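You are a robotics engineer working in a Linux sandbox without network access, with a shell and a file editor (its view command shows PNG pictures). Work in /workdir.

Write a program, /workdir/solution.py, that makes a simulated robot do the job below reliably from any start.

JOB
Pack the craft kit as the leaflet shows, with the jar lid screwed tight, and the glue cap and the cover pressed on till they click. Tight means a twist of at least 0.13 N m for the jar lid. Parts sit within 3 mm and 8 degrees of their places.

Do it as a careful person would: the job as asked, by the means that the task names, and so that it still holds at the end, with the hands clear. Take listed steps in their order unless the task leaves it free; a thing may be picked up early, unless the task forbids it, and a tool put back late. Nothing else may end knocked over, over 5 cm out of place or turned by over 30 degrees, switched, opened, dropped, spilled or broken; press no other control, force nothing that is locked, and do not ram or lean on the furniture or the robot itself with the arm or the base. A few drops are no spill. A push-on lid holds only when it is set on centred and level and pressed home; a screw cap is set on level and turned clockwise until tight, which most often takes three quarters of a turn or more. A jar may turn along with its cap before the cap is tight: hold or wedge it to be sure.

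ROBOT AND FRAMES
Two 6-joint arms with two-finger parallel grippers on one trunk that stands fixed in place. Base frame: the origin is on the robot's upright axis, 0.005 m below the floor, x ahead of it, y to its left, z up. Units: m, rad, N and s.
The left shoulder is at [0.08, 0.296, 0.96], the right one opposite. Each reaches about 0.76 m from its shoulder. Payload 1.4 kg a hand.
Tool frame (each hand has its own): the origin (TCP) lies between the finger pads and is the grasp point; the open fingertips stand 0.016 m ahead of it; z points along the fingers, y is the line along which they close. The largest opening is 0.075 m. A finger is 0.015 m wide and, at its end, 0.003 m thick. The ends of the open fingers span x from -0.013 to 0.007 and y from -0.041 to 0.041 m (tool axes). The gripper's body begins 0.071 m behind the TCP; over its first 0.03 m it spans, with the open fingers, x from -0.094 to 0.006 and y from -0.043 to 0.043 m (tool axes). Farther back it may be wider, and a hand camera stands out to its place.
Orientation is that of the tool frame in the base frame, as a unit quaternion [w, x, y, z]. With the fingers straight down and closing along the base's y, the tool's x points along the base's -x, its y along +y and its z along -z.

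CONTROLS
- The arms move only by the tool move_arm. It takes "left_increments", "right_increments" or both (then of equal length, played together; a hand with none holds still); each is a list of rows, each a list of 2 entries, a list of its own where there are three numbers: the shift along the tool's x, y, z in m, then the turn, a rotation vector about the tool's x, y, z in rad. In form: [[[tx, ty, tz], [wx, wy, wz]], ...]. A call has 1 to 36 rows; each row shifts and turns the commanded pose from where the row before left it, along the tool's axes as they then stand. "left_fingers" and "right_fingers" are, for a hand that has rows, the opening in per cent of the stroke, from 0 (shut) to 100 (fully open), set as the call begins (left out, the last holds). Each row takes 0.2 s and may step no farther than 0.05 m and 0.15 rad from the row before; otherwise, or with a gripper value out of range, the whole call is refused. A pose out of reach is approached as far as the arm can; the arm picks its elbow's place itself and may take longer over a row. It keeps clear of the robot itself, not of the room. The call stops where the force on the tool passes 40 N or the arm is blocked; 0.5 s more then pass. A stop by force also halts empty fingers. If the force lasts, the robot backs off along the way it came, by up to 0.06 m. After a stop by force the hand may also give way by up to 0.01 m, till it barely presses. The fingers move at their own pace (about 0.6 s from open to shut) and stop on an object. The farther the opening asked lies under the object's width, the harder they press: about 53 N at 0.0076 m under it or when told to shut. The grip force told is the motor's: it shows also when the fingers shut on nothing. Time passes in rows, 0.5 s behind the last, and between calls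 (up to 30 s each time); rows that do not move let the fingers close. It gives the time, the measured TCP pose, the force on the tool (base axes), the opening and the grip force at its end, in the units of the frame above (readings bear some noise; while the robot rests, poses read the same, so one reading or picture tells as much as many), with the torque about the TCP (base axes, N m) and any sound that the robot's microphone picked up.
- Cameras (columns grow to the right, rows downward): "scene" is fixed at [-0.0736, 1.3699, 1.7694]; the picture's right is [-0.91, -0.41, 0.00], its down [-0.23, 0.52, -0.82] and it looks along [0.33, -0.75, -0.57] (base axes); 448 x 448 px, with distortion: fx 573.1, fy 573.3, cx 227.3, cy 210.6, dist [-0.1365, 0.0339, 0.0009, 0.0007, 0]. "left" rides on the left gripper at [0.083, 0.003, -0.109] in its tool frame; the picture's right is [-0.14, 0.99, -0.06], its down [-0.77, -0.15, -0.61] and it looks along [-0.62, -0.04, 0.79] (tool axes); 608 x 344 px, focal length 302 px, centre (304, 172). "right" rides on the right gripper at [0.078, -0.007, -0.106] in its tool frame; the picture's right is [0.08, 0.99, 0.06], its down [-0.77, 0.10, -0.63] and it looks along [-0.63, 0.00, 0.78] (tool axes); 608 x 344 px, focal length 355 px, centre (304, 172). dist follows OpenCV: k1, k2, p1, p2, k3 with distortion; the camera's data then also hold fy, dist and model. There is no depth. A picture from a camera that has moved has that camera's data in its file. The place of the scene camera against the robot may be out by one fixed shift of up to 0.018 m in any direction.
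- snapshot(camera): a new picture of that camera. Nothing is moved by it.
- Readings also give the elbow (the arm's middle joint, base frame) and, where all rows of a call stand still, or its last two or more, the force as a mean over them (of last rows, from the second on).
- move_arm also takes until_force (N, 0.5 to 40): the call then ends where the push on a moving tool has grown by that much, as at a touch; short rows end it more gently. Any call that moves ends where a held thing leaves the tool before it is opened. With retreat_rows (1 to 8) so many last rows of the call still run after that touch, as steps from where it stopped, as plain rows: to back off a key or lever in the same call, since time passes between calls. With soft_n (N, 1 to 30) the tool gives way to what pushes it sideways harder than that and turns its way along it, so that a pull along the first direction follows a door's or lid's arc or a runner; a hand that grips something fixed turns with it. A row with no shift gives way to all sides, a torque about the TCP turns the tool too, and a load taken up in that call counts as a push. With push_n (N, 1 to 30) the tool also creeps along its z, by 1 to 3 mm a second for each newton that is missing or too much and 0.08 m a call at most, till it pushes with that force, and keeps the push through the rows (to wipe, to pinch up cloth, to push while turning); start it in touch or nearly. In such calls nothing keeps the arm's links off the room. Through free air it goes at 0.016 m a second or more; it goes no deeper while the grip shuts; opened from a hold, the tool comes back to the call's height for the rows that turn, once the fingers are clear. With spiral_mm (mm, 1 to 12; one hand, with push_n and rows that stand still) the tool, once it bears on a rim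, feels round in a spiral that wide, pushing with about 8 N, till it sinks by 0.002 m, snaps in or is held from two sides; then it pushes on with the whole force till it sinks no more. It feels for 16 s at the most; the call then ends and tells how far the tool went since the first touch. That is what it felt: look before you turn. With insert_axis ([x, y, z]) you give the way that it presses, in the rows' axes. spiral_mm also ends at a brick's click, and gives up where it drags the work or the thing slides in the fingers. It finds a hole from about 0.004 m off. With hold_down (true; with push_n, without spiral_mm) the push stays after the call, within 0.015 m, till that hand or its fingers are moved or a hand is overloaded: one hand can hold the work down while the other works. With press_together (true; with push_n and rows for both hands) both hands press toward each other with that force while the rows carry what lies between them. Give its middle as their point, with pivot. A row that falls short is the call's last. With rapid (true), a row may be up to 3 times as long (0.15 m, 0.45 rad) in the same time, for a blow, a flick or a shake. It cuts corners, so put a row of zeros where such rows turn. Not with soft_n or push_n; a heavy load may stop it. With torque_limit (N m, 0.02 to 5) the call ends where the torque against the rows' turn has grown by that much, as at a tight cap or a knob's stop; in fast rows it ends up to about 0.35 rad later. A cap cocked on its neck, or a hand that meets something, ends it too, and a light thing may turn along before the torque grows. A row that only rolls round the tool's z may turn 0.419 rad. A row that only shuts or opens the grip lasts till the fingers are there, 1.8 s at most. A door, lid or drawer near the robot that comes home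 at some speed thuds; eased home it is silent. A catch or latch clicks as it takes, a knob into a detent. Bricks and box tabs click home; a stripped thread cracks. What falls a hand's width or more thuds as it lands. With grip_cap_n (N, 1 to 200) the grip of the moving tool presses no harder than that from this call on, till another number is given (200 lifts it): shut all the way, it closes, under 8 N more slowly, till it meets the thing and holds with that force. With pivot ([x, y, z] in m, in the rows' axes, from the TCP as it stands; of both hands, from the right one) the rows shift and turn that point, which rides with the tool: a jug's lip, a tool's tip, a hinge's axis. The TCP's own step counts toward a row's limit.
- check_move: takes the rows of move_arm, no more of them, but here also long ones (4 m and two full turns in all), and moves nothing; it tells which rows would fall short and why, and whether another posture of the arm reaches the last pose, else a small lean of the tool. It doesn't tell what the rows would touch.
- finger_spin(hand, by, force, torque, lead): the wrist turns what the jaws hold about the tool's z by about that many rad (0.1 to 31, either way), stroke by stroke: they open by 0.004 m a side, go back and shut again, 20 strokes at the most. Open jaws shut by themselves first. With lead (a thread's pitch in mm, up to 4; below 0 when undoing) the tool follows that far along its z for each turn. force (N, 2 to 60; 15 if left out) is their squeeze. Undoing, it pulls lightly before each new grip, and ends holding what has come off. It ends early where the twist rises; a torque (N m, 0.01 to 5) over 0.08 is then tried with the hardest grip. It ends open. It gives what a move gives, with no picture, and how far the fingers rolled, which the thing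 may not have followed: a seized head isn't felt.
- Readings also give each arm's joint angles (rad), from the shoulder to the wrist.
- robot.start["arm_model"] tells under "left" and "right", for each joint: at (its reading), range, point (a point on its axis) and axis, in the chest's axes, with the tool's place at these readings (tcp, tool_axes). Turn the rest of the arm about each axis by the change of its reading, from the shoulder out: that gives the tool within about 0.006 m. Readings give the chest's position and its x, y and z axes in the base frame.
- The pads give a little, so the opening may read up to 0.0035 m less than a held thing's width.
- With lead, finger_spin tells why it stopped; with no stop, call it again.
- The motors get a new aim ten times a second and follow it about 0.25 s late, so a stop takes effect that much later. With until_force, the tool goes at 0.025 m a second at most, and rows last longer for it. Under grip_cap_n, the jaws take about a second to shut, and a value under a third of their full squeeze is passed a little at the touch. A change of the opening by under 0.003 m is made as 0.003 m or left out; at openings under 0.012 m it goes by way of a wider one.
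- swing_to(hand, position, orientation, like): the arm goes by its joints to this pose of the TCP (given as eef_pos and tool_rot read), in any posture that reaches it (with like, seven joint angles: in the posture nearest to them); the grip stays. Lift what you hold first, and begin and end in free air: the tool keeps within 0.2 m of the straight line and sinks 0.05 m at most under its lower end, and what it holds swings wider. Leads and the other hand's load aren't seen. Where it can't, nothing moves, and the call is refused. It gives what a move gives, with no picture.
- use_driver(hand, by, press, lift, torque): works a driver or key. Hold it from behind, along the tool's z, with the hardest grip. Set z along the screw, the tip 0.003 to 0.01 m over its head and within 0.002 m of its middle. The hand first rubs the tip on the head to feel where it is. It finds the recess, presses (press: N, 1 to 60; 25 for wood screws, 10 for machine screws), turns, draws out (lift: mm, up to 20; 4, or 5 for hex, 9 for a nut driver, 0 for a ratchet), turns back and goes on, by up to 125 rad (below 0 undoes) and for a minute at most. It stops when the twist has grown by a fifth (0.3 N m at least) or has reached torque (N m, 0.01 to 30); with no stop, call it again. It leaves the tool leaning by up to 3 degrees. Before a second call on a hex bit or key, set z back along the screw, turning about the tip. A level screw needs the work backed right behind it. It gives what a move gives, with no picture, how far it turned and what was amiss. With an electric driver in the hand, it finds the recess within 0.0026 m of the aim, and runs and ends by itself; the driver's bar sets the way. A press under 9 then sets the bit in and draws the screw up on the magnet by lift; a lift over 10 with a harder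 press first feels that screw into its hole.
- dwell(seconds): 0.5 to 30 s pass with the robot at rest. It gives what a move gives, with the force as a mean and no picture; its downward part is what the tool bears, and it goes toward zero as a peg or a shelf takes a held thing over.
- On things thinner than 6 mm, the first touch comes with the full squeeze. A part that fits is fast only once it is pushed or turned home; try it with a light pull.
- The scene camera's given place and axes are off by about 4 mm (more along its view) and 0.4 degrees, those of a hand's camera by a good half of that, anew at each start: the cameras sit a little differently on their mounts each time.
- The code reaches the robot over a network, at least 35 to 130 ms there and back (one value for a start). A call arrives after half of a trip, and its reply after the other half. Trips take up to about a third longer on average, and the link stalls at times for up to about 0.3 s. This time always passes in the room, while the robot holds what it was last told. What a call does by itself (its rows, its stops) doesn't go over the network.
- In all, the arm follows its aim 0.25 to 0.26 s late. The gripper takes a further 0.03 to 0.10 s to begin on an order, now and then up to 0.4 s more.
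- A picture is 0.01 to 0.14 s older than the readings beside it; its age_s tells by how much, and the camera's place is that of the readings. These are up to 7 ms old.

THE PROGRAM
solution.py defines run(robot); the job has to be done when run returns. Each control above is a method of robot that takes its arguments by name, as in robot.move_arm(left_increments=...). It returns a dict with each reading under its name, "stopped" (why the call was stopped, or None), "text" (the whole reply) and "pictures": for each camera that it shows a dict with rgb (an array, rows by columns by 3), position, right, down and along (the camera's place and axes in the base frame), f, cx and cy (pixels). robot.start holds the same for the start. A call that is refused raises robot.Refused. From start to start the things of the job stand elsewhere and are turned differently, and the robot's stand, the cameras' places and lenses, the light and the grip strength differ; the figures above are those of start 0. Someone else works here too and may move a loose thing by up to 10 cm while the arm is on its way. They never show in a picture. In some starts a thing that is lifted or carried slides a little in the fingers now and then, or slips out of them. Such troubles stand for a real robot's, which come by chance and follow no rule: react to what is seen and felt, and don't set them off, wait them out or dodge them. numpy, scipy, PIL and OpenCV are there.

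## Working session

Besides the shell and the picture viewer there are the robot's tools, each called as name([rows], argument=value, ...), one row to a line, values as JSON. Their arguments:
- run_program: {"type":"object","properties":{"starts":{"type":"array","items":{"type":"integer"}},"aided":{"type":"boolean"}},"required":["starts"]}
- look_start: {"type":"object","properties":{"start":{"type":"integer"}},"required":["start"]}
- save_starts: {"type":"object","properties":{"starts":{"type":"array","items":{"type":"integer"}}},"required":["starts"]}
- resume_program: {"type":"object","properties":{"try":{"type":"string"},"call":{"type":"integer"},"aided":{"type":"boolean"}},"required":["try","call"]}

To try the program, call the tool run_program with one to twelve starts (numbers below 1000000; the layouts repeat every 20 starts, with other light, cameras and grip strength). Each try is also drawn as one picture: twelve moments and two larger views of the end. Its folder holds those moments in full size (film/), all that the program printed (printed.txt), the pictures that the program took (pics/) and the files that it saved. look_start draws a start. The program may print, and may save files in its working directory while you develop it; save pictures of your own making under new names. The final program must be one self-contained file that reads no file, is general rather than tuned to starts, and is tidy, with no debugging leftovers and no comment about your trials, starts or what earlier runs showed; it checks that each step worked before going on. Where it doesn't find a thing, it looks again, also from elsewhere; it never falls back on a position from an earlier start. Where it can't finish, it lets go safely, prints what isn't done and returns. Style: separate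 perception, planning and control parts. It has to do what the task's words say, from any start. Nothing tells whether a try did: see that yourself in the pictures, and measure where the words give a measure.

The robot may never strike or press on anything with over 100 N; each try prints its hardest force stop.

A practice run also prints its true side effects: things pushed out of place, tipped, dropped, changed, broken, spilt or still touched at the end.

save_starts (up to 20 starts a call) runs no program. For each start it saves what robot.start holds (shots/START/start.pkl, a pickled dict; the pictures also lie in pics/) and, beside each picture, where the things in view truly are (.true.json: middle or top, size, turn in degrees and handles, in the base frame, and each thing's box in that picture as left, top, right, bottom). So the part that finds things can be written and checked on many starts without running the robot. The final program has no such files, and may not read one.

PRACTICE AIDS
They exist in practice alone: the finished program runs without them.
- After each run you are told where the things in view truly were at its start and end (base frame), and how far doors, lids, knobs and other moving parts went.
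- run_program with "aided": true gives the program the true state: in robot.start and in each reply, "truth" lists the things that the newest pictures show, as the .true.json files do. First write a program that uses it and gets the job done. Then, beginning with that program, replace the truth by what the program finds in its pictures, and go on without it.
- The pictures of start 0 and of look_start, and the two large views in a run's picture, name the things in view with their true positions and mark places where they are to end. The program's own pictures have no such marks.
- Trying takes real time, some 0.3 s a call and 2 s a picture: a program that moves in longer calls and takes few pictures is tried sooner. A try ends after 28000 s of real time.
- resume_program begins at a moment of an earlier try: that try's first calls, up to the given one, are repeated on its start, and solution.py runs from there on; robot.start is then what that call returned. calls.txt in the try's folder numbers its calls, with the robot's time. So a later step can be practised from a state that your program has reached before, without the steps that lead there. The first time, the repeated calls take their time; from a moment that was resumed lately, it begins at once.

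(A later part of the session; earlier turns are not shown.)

run_program(starts=[391,392,393,394,395,396,397,398,399,400])

```text
start 391: the program ran to its end; ended at 829 s after 537 calls; force stops 0; side effects: none; picture: runs/073_start391/film.png
truly, at the start (base frame, m): kit base middle [0.492, -0.108, 0.758], turned -96.0 degrees; chalk pastel middle [0.581, 0.105, 0.745], turned -8.0 degrees; chalk pastel middle [0.68, -0.034, 0.745], turned 81.0 degrees; chalk pastel middle [0.409, 0.105, 0.745], turned -175.0 degrees; chalk pastel middle [0.343, -0.44, 0.745], turned 157.0 degrees; glue bottle middle [0.488, 0.13, 0.767], turned 30.0 degrees; glitter jar middle [0.527, -0.304, 0.759], turned 40.0 degrees; yarn spool middle [0.501, 0.228, 0.758], turned 24.0 degrees; sticker roll middle [0.328, -0.007, 0.747], turned 90.0 degrees; stamp block middle [0.336, 0.084, 0.751], turned 148.0 degrees; bottle cap middle [0.618, 0.213, 0.747], turned -84.0 degrees; jar lid middle [0.347, -0.193, 0.743], turned 52.0 degrees; kit cover middle [0.532, -0.473, 0.788], turned 169.0 degrees; venus ball middle [0.408, 0.556, 0.763], turned -89.0 degrees; saturn ball middle [0.484, 0.511, 0.767], turned -90.0 degrees; neptune ball middle [0.423, 0.615, 0.765], turned -95.0 degrees
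truly, at the end (base frame, m): kit base middle [0.415, -0.153, 0.758], turned -97.0 degrees; chalk pastel middle [0.4, -0.06, 0.755], turned -97.0 degrees; chalk pastel middle [0.397, -0.093, 0.755], turned 83.0 degrees; chalk pastel middle [0.393, -0.125, 0.755], turned 83.0 degrees; chalk pastel middle [0.389, -0.158, 0.755], turned -97.0 degrees; glue bottle middle [0.465, -0.074, 0.777], turned 16.0 degrees; glitter jar middle [0.457, -0.136, 0.769], turned 13.0 degrees; yarn spool middle [0.45, -0.197, 0.775], turned -12.0 degrees; sticker roll middle [0.404, -0.236, 0.764], turned -2.0 degrees; stamp block middle [0.371, -0.194, 0.761], turned 83.0 degrees; bottle cap middle [0.465, -0.074, 0.803], turned -175.0 degrees; jar lid middle [0.457, -0.136, 0.788], turned -31.0 degrees; kit cover middle [0.415, -0.153, 0.793], turned -97.0 degrees; saturn ball middle [0.484, 0.511, 0.767], turned -90.0 degrees
The kit is packed.

start 392: the program ran to its end; ended at 874 s after 560 calls; force stops 0; side effects: none; picture: runs/073_start392/film.png
truly, at the start (base frame, m): kit base middle [0.462, -0.081, 0.768], turned -94.0 degrees; chalk pastel middle [0.323, -0.347, 0.756], turned -103.0 degrees; chalk pastel middle [0.313, -0.594, 0.756], turned 42.0 degrees; chalk pastel middle [0.597, -0.132, 0.756], turned 115.0 degrees; chalk pastel middle [0.474, -0.285, 0.756], turned 84.0 degrees; glue bottle middle [0.611, -0.296, 0.777], turned 109.0 degrees; glitter jar middle [0.338, -0.213, 0.769], turned 169.0 degrees; yarn spool middle [0.305, -0.437, 0.768], turned 131.0 degrees; sticker roll middle [0.613, 0.052, 0.758], turned -138.0 degrees; stamp block middle [0.302, 0.038, 0.761], turned 143.0 degrees; bottle cap middle [0.342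, -0.046, 0.758], turned -63.0 degrees; jar lid middle [0.408, 0.195, 0.754], turned 53.0 degrees; kit cover middle [0.497, -0.453, 0.796], turned -110.0 degrees
truly, at the end (base frame, m): kit base middle [0.359, -0.068, 0.768], turned -96.0 degrees; chalk pastel middle [0.345, 0.02, 0.765], turned -96.0 degrees; chalk pastel middle [0.341, -0.011, 0.765], turned 84.0 degrees; chalk pastel middle [0.338, -0.042, 0.765], turned 84.0 degrees; chalk pastel middle [0.335, -0.072, 0.765], turned 84.0 degrees; glue bottle middle [0.405, 0.007, 0.786], turned 152.0 degrees; glitter jar middle [0.398, -0.051, 0.778], turned 141.0 degrees; yarn spool middle [0.393, -0.109, 0.784], turned 178.0 degrees; sticker roll middle [0.35, -0.145, 0.774], turned 112.0 degrees; stamp block middle [0.318, -0.107, 0.77], turned 84.0 degrees; bottle cap middle [0.405, 0.007, 0.81], turned -34.0 degrees; jar lid middle [0.398, -0.051, 0.796], turned 7.0 degrees; kit cover middle [0.359, -0.068, 0.801], turned -96.0 degrees; saturn ball middle [0.537, 0.405, 0.778], turned -120.0 degrees
the grey chalk has moved
The kit is packed.

start 393: the program ran to its end; ended at 830 s after 545 calls; force stops 0; side effects: none; picture: runs/073_start393/film.png
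truly, at the start (base frame, m): kit base middle [0.538, -0.159, 0.767], turned -89.0 degrees; chalk pastel middle [0.374, 0.12, 0.755], turned -151.0 degrees; chalk pastel middle [0.339, 0.187, 0.755], turned 169.0 degrees; chalk pastel middle [0.601, 0.073, 0.755], turned -99.0 degrees; chalk pastel middle [0.271, 0.03, 0.755], turned -94.0 degrees; glue bottle middle [0.499, 0.077, 0.776], turned 171.0 degrees; glitter jar middle [0.669, -0.013, 0.768], turned -9.0 degrees; yarn spool middle [0.219, -0.343, 0.767], turned -147.0 degrees; sticker roll middle [0.366, -0.042, 0.757], turned 152.0 degrees; stamp block middle [0.31, -0.182, 0.761], turned 3.0 degrees; bottle cap middle [0.392, -0.172, 0.757], turned -6.0 degrees; jar lid middle [0.22, -0.449, 0.753], turned 52.0 degrees; kit cover middle [0.461, -0.484, 0.795], turned -27.0 degrees; venus ball middle [0.308, 0.426, 0.773], turned -122.0 degrees; saturn ball middle [0.379, 0.384, 0.777], turned -82.0 degrees; neptune ball middle [0.343, 0.524, 0.776], turned -95.0 degrees
truly, at the end (base frame, m): kit base middle [0.414, -0.178, 0.767], turned -77.0 degrees; chalk pastel middle [0.372, -0.101, 0.764], turned -77.0 degrees; chalk pastel middle [0.378, -0.13, 0.764], turned 103.0 degrees; chalk pastel middle [0.385, -0.16, 0.764], turned -77.0 degrees; chalk pastel middle [0.392, -0.19, 0.764], turned -77.0 degrees; glue bottle middle [0.432, -0.093, 0.785], turned 152.0 degrees; glitter jar middle [0.445, -0.15, 0.777], turned -70.0 degrees; yarn spool middle [0.459, -0.206, 0.783], turned -88.0 degrees; sticker roll middle [0.431, -0.253, 0.773], turned 4.0 degrees; stamp block middle [0.387, -0.227, 0.77], turned 13.0 degrees; bottle cap middle [0.432, -0.093, 0.809], turned 0.0 degrees; jar lid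 middle [0.445, -0.15, 0.795], turned -80.0 degrees; kit cover middle [0.414, -0.178, 0.8], turned 103.0 degrees; jupiter ball middle [0.462, 0.394, 0.783], turned -110.0 degrees; neptune ball middle [0.343, 0.524, 0.776], turned -95.0 degrees; mercury ball middle [0.432, 0.495, 0.771], turned -73.0 degrees
the spool has moved
The kit is packed.

start 394: the program ran to its end; ended at 937 s after 610 calls; force stops 0; side effects: none; picture: runs/073_start394/film.png
truly, at the start (base frame, m): kit base middle [0.523, 0.056, 0.764], turned -79.0 degrees; chalk pastel middle [0.697, 0.106, 0.751], turned 3.0 degrees; chalk pastel middle [0.486, -0.156, 0.751], turned -30.0 degrees; chalk pastel middle [0.671, 0.267, 0.751], turned 14.0 degrees; chalk pastel middle [0.443, 0.333, 0.751], turned -59.0 degrees; glue bottle middle [0.365, 0.337, 0.773], turned -33.0 degrees; glitter jar middle [0.482, 0.202, 0.765], turned -79.0 degrees; yarn spool middle [0.385, 0.199, 0.764], turned -137.0 degrees; sticker roll middle [0.546, 0.275, 0.753], turned -34.0 degrees; stamp block middle [0.503, -0.348, 0.757], turned -153.0 degrees; bottle cap middle [0.373, 0.103, 0.753], turned -172.0 degrees; jar lid middle [0.713, 0.019, 0.749], turned -48.0 degrees; kit cover middle [0.684, -0.294, 0.793], turned -69.0 degrees
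truly, at the end (base frame, m): kit base middle [0.43, 0.095, 0.764], turned -83.0 degrees; chalk pastel middle [0.393, 0.181, 0.761], turned 97.0 degrees; chalk pastel middle [0.397, 0.149, 0.761], turned -83.0 degrees; chalk pastel middle [0.401, 0.116, 0.761], turned -83.0 degrees; chalk pastel middle [0.405, 0.084, 0.761], turned -83.0 degrees; glue bottle middle [0.458, 0.182, 0.783], turned -27.0 degrees; glitter jar middle [0.465, 0.121, 0.775], turned -84.0 degrees; yarn spool middle [0.474, 0.06, 0.781], turned -143.0 degrees; sticker roll middle [0.439, 0.013, 0.77], turned -98.0 degrees; stamp block middle [0.396, 0.047, 0.767], turned -83.0 degrees; bottle cap middle [0.458, 0.182, 0.808], turned -164.0 degrees; jar lid middle [0.465, 0.121, 0.793], turned -109.0 degrees; kit cover middle [0.429, 0.095, 0.798], turned 97.0 degrees
The kit is packed.

start 395: the program ran to its end; ended at 1040 s after 651 calls; force stops 0; side effects: none; picture: runs/073_start395/film.png
truly, at the start (base frame, m): kit base middle [0.473, -0.04, 0.763], turned -86.0 degrees; chalk pastel middle [0.429, 0.267, 0.751], turned 172.0 degrees; chalk pastel middle [0.662, 0.132, 0.751], turned -119.0 degrees; chalk pastel middle [0.586, 0.252, 0.751], turned -133.0 degrees; chalk pastel middle [0.658, 0.336, 0.751], turned -97.0 degrees; glue bottle middle [0.294, -0.264, 0.773], turned 129.0 degrees; glitter jar middle [0.604, 0.084, 0.764], turned 111.0 degrees; yarn spool middle [0.605, -0.008, 0.764], turned -65.0 degrees; sticker roll middle [0.361, 0.267, 0.753], turned 143.0 degrees; stamp block middle [0.295, -0.306, 0.757], turned -86.0 degrees; bottle cap middle [0.524, 0.323, 0.753], turned 45.0 degrees; jar lid middle [0.293, -0.078, 0.749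], turned -137.0 degrees; kit cover middle [0.465, -0.301, 0.793], turned 177.0 degrees; venus ball middle [0.409, 0.604, 0.769], turned -54.0 degrees; saturn ball middle [0.463, 0.637, 0.773], turned -40.0 degrees; neptune ball middle [0.395, 0.689, 0.771], turned -64.0 degrees
truly, at the end (base frame, m): kit base middle [0.394, 0.024, 0.763], turned -87.0 degrees; chalk pastel middle [0.365, 0.111, 0.76], turned 93.0 degrees; chalk pastel middle [0.367, 0.079, 0.76], turned -87.0 degrees; chalk pastel middle [0.369, 0.047, 0.76], turned -87.0 degrees; chalk pastel middle [0.37, 0.015, 0.76], turned -87.0 degrees; glue bottle middle [0.429, 0.107, 0.782], turned 60.0 degrees; glitter jar middle [0.431, 0.047, 0.774], turned -49.0 degrees; yarn spool middle [0.436, -0.013, 0.78], turned -83.0 degrees; sticker roll middle [0.397, -0.057, 0.77], turned 70.0 degrees; stamp block middle [0.359, -0.023, 0.766], turned -87.0 degrees; bottle cap middle [0.429, 0.107, 0.807], turned 28.0 degrees; jar lid middle [0.431, 0.047, 0.793], turned 45.0 degrees; kit cover middle [0.394, 0.024, 0.798], turned -87.0 degrees
stopped in row 9 (right hand): the held thing left the tool; the commanded pose is now the measured one
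the glitter jar has moved
The kit is packed.

start 396: the program ran to its end; ended at 849 s after 563 calls; force stops 0; side effects: none; picture: runs/073_start396/film.png
truly, at the start (base frame, m): kit base middle [0.433, 0.037, 0.769], turned 22.0 degrees; chalk pastel middle [0.276, 0.16, 0.756], turned 115.0 degrees; chalk pastel middle [0.506, 0.187, 0.756], turned 111.0 degrees; chalk pastel middle [0.31, 0.304, 0.756], turned 148.0 degrees; chalk pastel middle [0.386, 0.297, 0.756], turned -127.0 degrees; glue bottle middle [0.312, -0.402, 0.779], turned 168.0 degrees; glitter jar middle [0.648, -0.001, 0.77], turned -127.0 degrees; yarn spool middle [0.323, -0.188, 0.77], turned -83.0 degrees; sticker roll middle [0.578, 0.22, 0.759], turned -164.0 degrees; stamp block middle [0.661, 0.068, 0.762], turned -120.0 degrees; bottle cap middle [0.614, 0.158, 0.759], turned -15.0 degrees; jar lid middle [0.349, -0.244, 0.754], turned -118.0 degrees; kit cover middle [0.501, -0.268, 0.799], turned 156.0 degrees
truly, at the end (base frame, m): kit base middle [0.394, 0.0, 0.769], turned 22.0 degrees; chalk pastel middle [0.319, -0.056, 0.766], turned 22.0 degrees; chalk pastel middle [0.35, -0.044, 0.766], turned 22.0 degrees; chalk pastel middle [0.38, -0.032, 0.766], turned 22.0 degrees; chalk pastel middle [0.41, -0.02, 0.766], turned -158.0 degrees; glue bottle middle [0.302, 0.006, 0.788], turned -178.0 degrees; glitter jar middle [0.359, 0.028, 0.78], turned -175.0 degrees; yarn spool middle [0.416, 0.052, 0.786], turned -64.0 degrees; sticker roll middle [0.472, 0.029, 0.776], turned 170.0 degrees; stamp block middle [0.45, -0.019, 0.772], turned -68.0 degrees; bottle cap middle [0.302, 0.006, 0.813], turned -105.0 degrees; jar lid middle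 [0.359, 0.028, 0.799], turned 47.0 degrees; kit cover middle [0.394, 0.0, 0.804], turned -158.0 degrees
the grey chalk isn't where it was
The kit is packed.

start 397: the program crashed; ended at 477 s after 287 calls; force stops 0; side effects: none; picture: runs/073_start397/film.png
truly, at the start (base frame, m): kit base middle [0.405, -0.136, 0.763], turned -83.0 degrees; chalk pastel middle [0.211, -0.072, 0.75], turned 46.0 degrees; chalk pastel middle [0.429, 0.109, 0.75], turned 60.0 degrees; chalk pastel middle [0.486, 0.098, 0.75], turned 154.0 degrees; chalk pastel middle [0.537, -0.041, 0.75], turned -38.0 degrees; glue bottle middle [0.231, 0.193, 0.772], turned 124.0 degrees; glitter jar middle [0.318, 0.166, 0.764], turned 92.0 degrees; yarn spool middle [0.207, -0.23, 0.763], turned -139.0 degrees; sticker roll middle [0.379, 0.026, 0.753], turned 156.0 degrees; stamp block middle [0.538, -0.135, 0.756], turned -2.0 degrees; bottle cap middle [0.252, 0.08, 0.753], turned -135.0 degrees; jar lid middle [0.293, -0.189, 0.749], turned 83.0 degrees; kit cover middle [0.39, -0.448, 0.792], turned -41.0 degrees; leaflet middle [0.726, -0.103, 0.882], turned -92.0 degrees
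truly, at the end (base frame, m): kit base middle [0.416, -0.131, 0.763], turned -82.0 degrees; chalk pastel middle [0.38, -0.047, 0.76], turned 98.0 degrees; chalk pastel middle [0.384, -0.078, 0.76], turned 98.0 degrees; chalk pastel middle [0.388, -0.11, 0.76], turned 98.0 degrees; chalk pastel middle [0.392, -0.141, 0.76], turned -83.0 degrees; glue bottle middle [0.231, 0.193, 0.772], turned 124.0 degrees; glitter jar middle [0.318, 0.166, 0.764], turned 92.0 degrees; yarn spool middle [0.171, -0.248, 0.759], turned -73.0 degrees; sticker roll middle [0.379, 0.026, 0.753], turned 156.0 degrees; stamp block middle [0.384, -0.179, 0.766], turned 7.0 degrees; bottle cap middle [0.252, 0.08, 0.753], turned -135.0 degrees; jar lid middle [0.274, -0.076, 0.749], turned 98.0 degrees; kit cover middle [0.39, -0.448, 0.792], turned -41.0 degrees
the orange chalk has moved
the orange chalk sits askew
stopped in row 4 (right hand): the held thing left the tool; the commanded pose is now the measured one
no way to get at the spool
Traceback (most recent call last):
  File "solution.py", line 2261, in run
    packer.pack()
    ~~~~~~~~~~~^^
  File "solution.py", line 2251, in pack
    self.step(part)
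    ~~~~~~~~~^^^^^^
  File "solution.py", line 2239, in step
    self.execute(move)
    ~~~~~~~~~~~~^^^^^^
  File "solution.py", line 2194, in execute
    getattr(self, move.kind)(move)
    ~~~~~~~~~~~~~~~~~~~~~~~~^^^^^^
  File "solution.py", line 2067, in drag
    self.search(move.part)
    ~~~~~~~~~~~^^^^^^^^^^^
  File "solution.py", line 1925, in search
    place, views = self.scene.lost[part], []
                   ~~~~~~~~~~~~~~~^^^^^^
KeyError: <<run_path>.Fallen object at 0x7fd0c76487d0>

start 398: the program ran to its end; ended at 1047 s after 680 calls; force stops 0; side effects: none; picture: runs/073_start398/film.png
truly, at the start (base frame, m): kit base middle [0.495, 0.14, 0.764], turned -37.0 degrees; chalk pastel middle [0.691, 0.133, 0.752], turned 119.0 degrees; chalk pastel middle [0.515, -0.231, 0.752], turned -118.0 degrees; chalk pastel middle [0.71, 0.017, 0.752], turned 36.0 degrees; chalk pastel middle [0.546, -0.111, 0.752], turned -164.0 degrees; glue bottle middle [0.352, 0.333, 0.774], turned -147.0 degrees; glitter jar middle [0.401, 0.057, 0.765], turned -148.0 degrees; yarn spool middle [0.456, -0.136, 0.765], turned -21.0 degrees; sticker roll middle [0.276, 0.159, 0.754], turned -147.0 degrees; stamp block middle [0.386, -0.032, 0.758], turned -8.0 degrees; bottle cap middle [0.274, 0.329, 0.754], turned -119.0 degrees; jar lid middle [0.18, 0.225, 0.75], turned -131.0 degrees; kit cover middle [0.747, -0.151, 0.794], turned -171.0 degrees; leaflet middle [0.734, 0.307, 0.872], turned -48.0 degrees
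truly, at the end (base frame, m): kit base middle [0.383, 0.022, 0.764], turned -48.0 degrees; chalk pastel middle [0.304, 0.072, 0.761], turned 132.0 degrees; chalk pastel middle [0.326, 0.048, 0.761], turned -48.0 degrees; chalk pastel middle [0.347, 0.024, 0.761], turned 132.0 degrees; chalk pastel middle [0.37, 0.0, 0.761], turned -48.0 degrees; glue bottle middle [0.358, 0.11, 0.783], turned -144.0 degrees; glitter jar middle [0.399, 0.064, 0.775], turned 151.0 degrees; yarn spool middle [0.44, 0.019, 0.782], turned 4.0 degrees; sticker roll middle [0.438, -0.039, 0.771], turned -134.0 degrees; stamp block middle [0.384, -0.036, 0.767], turned -48.0 degrees; bottle cap middle [0.358, 0.11, 0.808], turned -113.0 degrees; jar lid middle [0.399, 0.064, 0.794], turned 63.0 degrees; kit cover middle [0.383, 0.022, 0.799], turned -48.0 degrees
the grey chalk didn't come along
The kit is packed.

start 399: the program ran to its end; ended at 710 s after 445 calls; force stops 0; side effects: none; picture: runs/073_start399/film.png
truly, at the start (base frame, m): kit base middle [0.441, 0.102, 0.765], turned -70.0 degrees; chalk pastel middle [0.368, 0.263, 0.752], turned 29.0 degrees; chalk pastel middle [0.416, 0.511, 0.752], turned -107.0 degrees; chalk pastel middle [0.303, -0.129, 0.752], turned -38.0 degrees; chalk pastel middle [0.469, 0.26, 0.752], turned 100.0 degrees; glue bottle middle [0.314, 0.391, 0.774], turned -76.0 degrees; glitter jar middle [0.307, 0.25, 0.766], turned 115.0 degrees; yarn spool middle [0.582, 0.01, 0.765], turned 80.0 degrees; sticker roll middle [0.3, 0.12, 0.754], turned 131.0 degrees; stamp block middle [0.328, -0.333, 0.758], turned -83.0 degrees; bottle cap middle [0.242, 0.428, 0.754], turned -82.0 degrees; jar lid middle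 [0.441, 0.362, 0.75], turned 143.0 degrees; kit cover middle [0.52, -0.209, 0.794], turned 79.0 degrees; venus ball middle [0.345, 0.707, 0.77], turned -88.0 degrees; jupiter ball middle [0.511, 0.69, 0.779], turned -73.0 degrees; saturn ball middle [0.459, 0.753, 0.774], turned -51.0 degrees
truly, at the end (base frame, m): kit base middle [0.386, 0.043, 0.765], turned -73.0 degrees; chalk pastel middle [0.337, 0.12, 0.762], turned 107.0 degrees; chalk pastel middle [0.347, 0.09, 0.762], turned -73.0 degrees; chalk pastel middle [0.356, 0.059, 0.762], turned -73.0 degrees; chalk pastel middle [0.365, 0.029, 0.762], turned 107.0 degrees; glue bottle middle [0.4, 0.132, 0.783], turned -114.0 degrees; glitter jar middle [0.418, 0.075, 0.775], turned 96.0 degrees; yarn spool middle [0.435, 0.018, 0.781], turned 57.0 degrees; sticker roll middle [0.408, -0.034, 0.771], turned -55.0 degrees; stamp block middle [0.363, -0.01, 0.767], turned 17.0 degrees; bottle cap middle [0.4, 0.132, 0.808], turned -80.0 degrees; jar lid middle [0.418, 0.075, 0.794], turned 157.0 degrees; kit cover middle [0.386, 0.043, 0.799], turned 107.0 degrees
The kit is packed.

start 400: the program ran to its end; ended at 1126 s after 661 calls; force stops 0; side effects: none; picture: runs/073_start400/film.png
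truly, at the start (base frame, m): kit base middle [0.588, 0.074, 0.764], turned -92.0 degrees; chalk pastel middle [0.464, 0.04, 0.752], turned -100.0 degrees; chalk pastel middle [0.415, -0.121, 0.752], turned 105.0 degrees; chalk pastel middle [0.414, 0.426, 0.752], turned 3.0 degrees; chalk pastel middle [0.472, 0.243, 0.752], turned -157.0 degrees; glue bottle middle [0.67, 0.228, 0.773], turned 165.0 degrees; glitter jar middle [0.417, 0.175, 0.765], turned -108.0 degrees; yarn spool middle [0.345, 0.202, 0.765], turned -150.0 degrees; sticker roll middle [0.47, -0.014, 0.754], turned 114.0 degrees; stamp block middle [0.578, 0.331, 0.758], turned -127.0 degrees; bottle cap middle [0.363, -0.214, 0.754], turned -15.0 degrees; jar lid middle [0.78, -0.135, 0.75], turned 38.0 degrees; kit cover middle [0.546, -0.215, 0.793], turned -65.0 degrees; saturn ball middle [0.442, 0.638, 0.774], turned -89.0 degrees; jupiter ball middle [0.536, 0.598, 0.78], turned -100.0 degrees
truly, at the end (base frame, m): kit base middle [0.395, 0.047, 0.764], turned -84.0 degrees; chalk pastel middle [0.36, 0.131, 0.762], turned -84.0 degrees; chalk pastel middle [0.364, 0.1, 0.762], turned -84.0 degrees; chalk pastel middle [0.367, 0.069, 0.762], turned 96.0 degrees; chalk pastel middle [0.371, 0.039, 0.762], turned -84.0 degrees; glue bottle middle [0.423, 0.132, 0.783], turned 139.0 degrees; glitter jar middle [0.43, 0.073, 0.775], turned 160.0 degrees; yarn spool middle [0.437, 0.014, 0.781], turned -170.0 degrees; sticker roll middle [0.403, -0.031, 0.771], turned 90.0 degrees; stamp block middle [0.362, 0.001, 0.767], turned 96.0 degrees; bottle cap middle [0.423, 0.132, 0.807], turned 56.0 degrees; jar lid middle [0.43, 0.073, 0.793], turned -109.0 degrees; kit cover middle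 [0.395, 0.047, 0.798], turned -84.0 degrees
The kit is packed.
```

```bash
cd /workdir && sed -n 135,283p src/s4_find.py && sed -n 362,398p src/s4_find.py; ls runs/073_start397/pics/*.png | wc -l; cat dev/mont.py
```

```text
        return Group([(part.shape, np.zeros(3), 1)] +
                     [(other.shape, self.place(other) - self.place(part), 3 * (part is BASE)) for other in others])

    def poses(self):
        return {BASE: self.calibration.base, **{part: self.seat(part) for part in self.seated}, **self.loose}

    def stance(self, part):
        """The way in which the part lies about, if it does."""
        return next((stance for stance in part.stances if stance in self.loose), None)

    def missing(self):
        return [part for part in PARTS if not self.stance(part) and part not in self.seated]

    def undone(self):
        return [part for part in PARTS if part not in (self.fast if part in FASTENED else self.seated)]

    def unseat(self, part, pose):
        self.loose[part] = pose
        self.seated.pop(part, None)

    def leave(self, part, pose):
        """Notes that the part is let go at this pose."""
        if part.righted and tilt_of(pose) > np.pi / 4:
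            middle = apply(pose, UP * part.shape.height * self.size / 2)
            part, pose = part.righted, pose @ part.righted.shape.laid_over(self.size)
            pose = upright(*middle[:2], self.calibration.table, yaw_of(pose))
        self.loose[part] = pose

    def lose(self, part, pose):
        """Notes that the part has gone from about this pose."""
        self.lost[part.stances[0]] = np.r_[pose[:2, 3], self.calibration.table]
        self.loose.pop(part, None)
        self.seated.pop(part, None)
        self.fast.discard(part)
        self.held = None if part is self.held else self.held
        self.base_found &= part is not BASE

    def hull(self, part, pose):
        return apply(pose, part.shape.hull * self.size)

    def in_front(self, view, part, pose):
        """Hulls of the opaque things that may hide this one."""
        reach = norm((pose - view.camera)[:2, 3]) + (0.15 if part in (BASE, COVER) else -0.015)
        poses = self.loose if part is BASE or part in self.seated else self.poses()
        poses = {other: at for other, at in poses.items() if norm((at - view.camera)[:2, 3]) < reach}
        if self.held:
            poses[self.held] = view.tool @ self.in_hand
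        elif COVER in self.seated:
            poses[COVER] = self.seat(COVER)
        hulls = [apply(at, HANDLE_HULL * self.size) if other is COVER else self.hull(other, at)
                 for other, at in poses.items() if other not in (part, BASE)]
        return [hull for hull in hulls if apply(inverse(view.camera), hull)[:, 2].min() > 0.01]

    def on_base(self, pose):
        return outline_distance(*apply(inverse(self.calibration.base), pose[:3, 3])[:2] / self.size,
                                *BASE.shape.outline) < 0

    def flat(self, pose):
        """Whether a part at this pose stands on the bare table."""
        return tilt_of(pose) < 0.035 and pose[2, 3] < self.calibration.table + 0.012 and not self.on_base(pose)

    def settled(self, pose):
        return upright(*pose[:2, 3], self.calibration.table, yaw_of(pose)) if self.flat(pose) else pose

    def sight(self, view, part, pose, search, hidden_by=()):
        leeway = np.multiply(ON_TABLE if self.flat(pose) else ASKEW, [1, 1, 1 + 2 * (part is COVER), 1, 1, 1])
        return Sighting(view, part, self.size, pose, leeway, hidden_by, search)

    def find_base(self, views):
        """Finds the base with no idea of where it is, and calibrates the arms on it."""
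        calibration, shape, wide = self.calibration, self.in_kit(BASE), [0.02] * 3 + [0.06] * 3
        leads = [(*base_candidates(calibration.place(view), self.size, calibration.table), view) for view in views]
        fits = [Fit(view, shape, self.size, pose, wide, search=16, spread=5)
                for _, poses, view in sorted(leads, key=lambda lead: -lead[0])[:5] for pose in poses]
        fits = [Fit(fit.view, shape, self.size, fit.pose, wide, search=6) for fit in fits]
        best = max(fits, key=lambda fit: fit.quality * min(fit.share / 0.6, 1))
        if best.quality < 0.58 or best.share < 0.4:
            return
        calibration.loosen_base(0.1, best.pose)
        self.base_found = calibration.see_base(best.view, best)
        for *_, view in sorted(leads, key=lambda lead: -lead[0]):
            if view is not best.view:
                fit = Fit(calibration.place(view), shape, self.size, calibration.base, wide, search=56, spread=5)
                fit = Fit(view, shape, self.size, fit.pose, wide, search=6)
                if fit.share > 0.3 and fit.quality > 0.85 * best.quality:
                    calibration.see_base(view, fit)

    def find_parts(self, views, parts, area=WORK_AREA):
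        """Looks for these parts or stances; each part gets the free place and stance that the views agree on most."""
        claims = []
        for part in parts:
            self.loose.pop(part, None)
        for part in parts:
            leads = [self.sight(view, part, pose, 10 * (part is COVER))
                     for view in views for pose in self._guesses(view, part, area)]
            leads = [s for s in leads if s.score > self.SEEN and s.share > 0.4]
            leads.sort(key=lambda s: -s.score * s.share)
            for _ in range(6):
                if not leads:
                    break
                pose = self.settled(leads[0].pose)
                leads = [s for s in leads if norm((s.pose - pose)[:2, 3]) > 0.008]
                checks = [self.sight(view, part, pose, 6) for view in views]
                doubt = 0.37 if part.righted else 0.35
                claims.append((sum(max(s.score - doubt, -0.15) * s.share**2 for s in checks), part, pose))
        for evidence, part, pose in sorted(claims, key=lambda claim: -claim[0]):
            if evidence > 0.05 and not self.stance(part) and not self._taken(part, pose):
                self.loose[part] = pose

    def _guesses(self, view, part, area):
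        """Likely poses on the table; for a part that has been lost, also on the base and askew in its seat."""
        table = self.calibration.table
        poses = [pose for pose in candidates(view, part, self.size, table, area, 3) if not self.on_base(pose)]
        if part.stances[0] in self.lost:
            raised = candidates(view, part, self.size, table + 15 * self.size, area, 3)
            if part is COVER:
                return poses + [Fit(view, HANDLE, self.size, pose, [0.03] * 3 + [0.2] * 3, search=10).pose
                                for pose in raised]
            poses += filter(self.on_base, raised)
        if part in self.lost:
            poses += [shifted(self.seat(part), UP * part.entry * self.size * share) for share in (0, 0.5, 1)]
        return poses

    def _taken(self, part, pose):
        """Whether another part stands at this pose."""
        return part is not COVER and any(
            outline_distance(*apply(inverse(at), pose[:3, 3])[:2] / self.size, *other.shape.outline) < 2
            for other, at in self.poses().items() if other not in (BASE, CARRIER.get(part)))

    def observe_base(self, view):
        """Follows the base and returns its pose as it appears in this view, or None if it doesn't."""
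        calibration, leeway = self.calibration, [0.01, 0.01, 0.003, 0.007, 0.007, 0.04]
        shape = self.in_kit(BASE)
        hidden_by = self.in_front(calibration.place(view), BASE, calibration.base)
        fit = Fit(view, shape, self.size, calibration.base, leeway, hidden_by, search=16)
        if fit.count < (60 if self.held and fit.quality > 0.65 else 120):
            return None
        hazy = self.held is COVER or COVER in self.seated
        if fit.quality < (0.45 if hazy else 0.55):
            elsewhere = min(base_candidates(view, self.size, calibration.table, around(calibration.base[:3, 3]))[1],
                            key=lambda pose: norm(twist_between(pose, calibration.base)))
            fits = [fit] + [Fit(view, shape, self.size, pose, leeway, hidden_by, search=30, spread=5)
                            for pose in (calibration.base, elsewhere)]
            margins = [fit.quality - (0.43 - 0.06 * hazy if norm((fit.pose - calibration.base)[:3, 3]) < 0.015 else
                                      0.6 if fit.count > 250 else 1) for fit in fits]
            fit, self.base_found = fits[np.argmax(margins)], max(margins) > 0
            if not self.base_found:
                return None
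        self.base_found, seen = True, inverse(view.camera) @ fit.pose
    def _overlooked(self, part, pose):
        """Whether the part was missed at this place before and turned out to be there, so that it shows faintly."""
        return part.stances[0] in self.lost and norm((self.lost[part.stances[0]] - pose[:3, 3])[:2]) < 0.008

    def _gapes(self, fit):
        """Whether this fit of the lid is close and steep enough to show its mouth, and does."""
        eye = (fit.view.camera - fit.pose)[:3, 3]
        mouth = Fit(fit.view, LID_MOUTH, self.size, fit.pose, [0.0003] * 3 + [0.001] * 3, spread=1.5)
        return fit.share > 0.9 and norm(eye) < 0.2 and unit(eye)[2] > 0.45 and mouth.quality > 0.55

    def observe_loose(self, view):
        """Follows the loose parts, looks round for those that are gone, and returns the poses of the ones seen."""
        seen, gone = {}, []
        for part, pose in list(self.loose.items()):
            distance = norm(apply(pose, UP * part.shape.height * self.size) - view.camera[:3, 3])
            if distance >= 0.45:
                continue
            fit = self.sight(view, part, pose, 5 // max(distance, 0.14), self.in_front(view, part, pose))
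            if part is COVER:
                absent = fit.count > 25 and fit.quality < 0.25
            else:
                absent = fit.share > 0.6 and fit.score < 0.25 and fit.quality < self.SEEN and distance < 0.35
            enough = 0.33 if self._overlooked(part, pose) else 0.51
            if (fit.share > 0.3 or fit.count > 60) and (fit.score > self.SEEN or fit.quality > enough):
                if part is LID and part in self.lost and self._gapes(fit):
                    del self.loose[part]
                    part = part.stances[-1]
                self.loose[part] = self.settled(fit.pose)
                seen[part] = level(fit.pose) if self.flat(fit.pose) else fit.pose
            elif absent:
                self.lose(part, pose)
                gone.append(part)
        for part in gone:
            self.find_parts([view], [part], around(self.lost[part.stances[0]]))
        return seen | {part: self.loose[part] for part in gone if part in self.loose}


110
import sys,cv2,numpy as np,os
# mont.py out cols scale rot files...
out,cols,sc,rot=sys.argv[1],int(sys.argv[2]),float(sys.argv[3]),int(sys.argv[4])
ims=[]
for f in sys.argv[5:]:
    im=cv2.imread(f)
    if rot: im=im[::-1,::-1]
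    if im.shape[:2]!=(344,608):
        k=344/im.shape[0]; im=cv2.resize(im,None,fx=k,fy=k); t=np.zeros((344,608,3),np.uint8); t[:,:min(608,im.shape[1])]=im[:344,:608]; im=t
    im=cv2.resize(im,None,fx=sc,fy=sc,interpolation=cv2.INTER_CUBIC if sc>1 else cv2.INTER_AREA)
    cv2.putText(im,os.path.basename(f)[:-4],(4,14),0,0.45,(0,0,255),1)
    ims.append(im)
while len(ims)%cols: ims.append(ims[0]*0)
cv2.imwrite(out,np.vstack([np.hstack(ims[i:i+cols]) for i in range(0,len(ims),cols)]))
```

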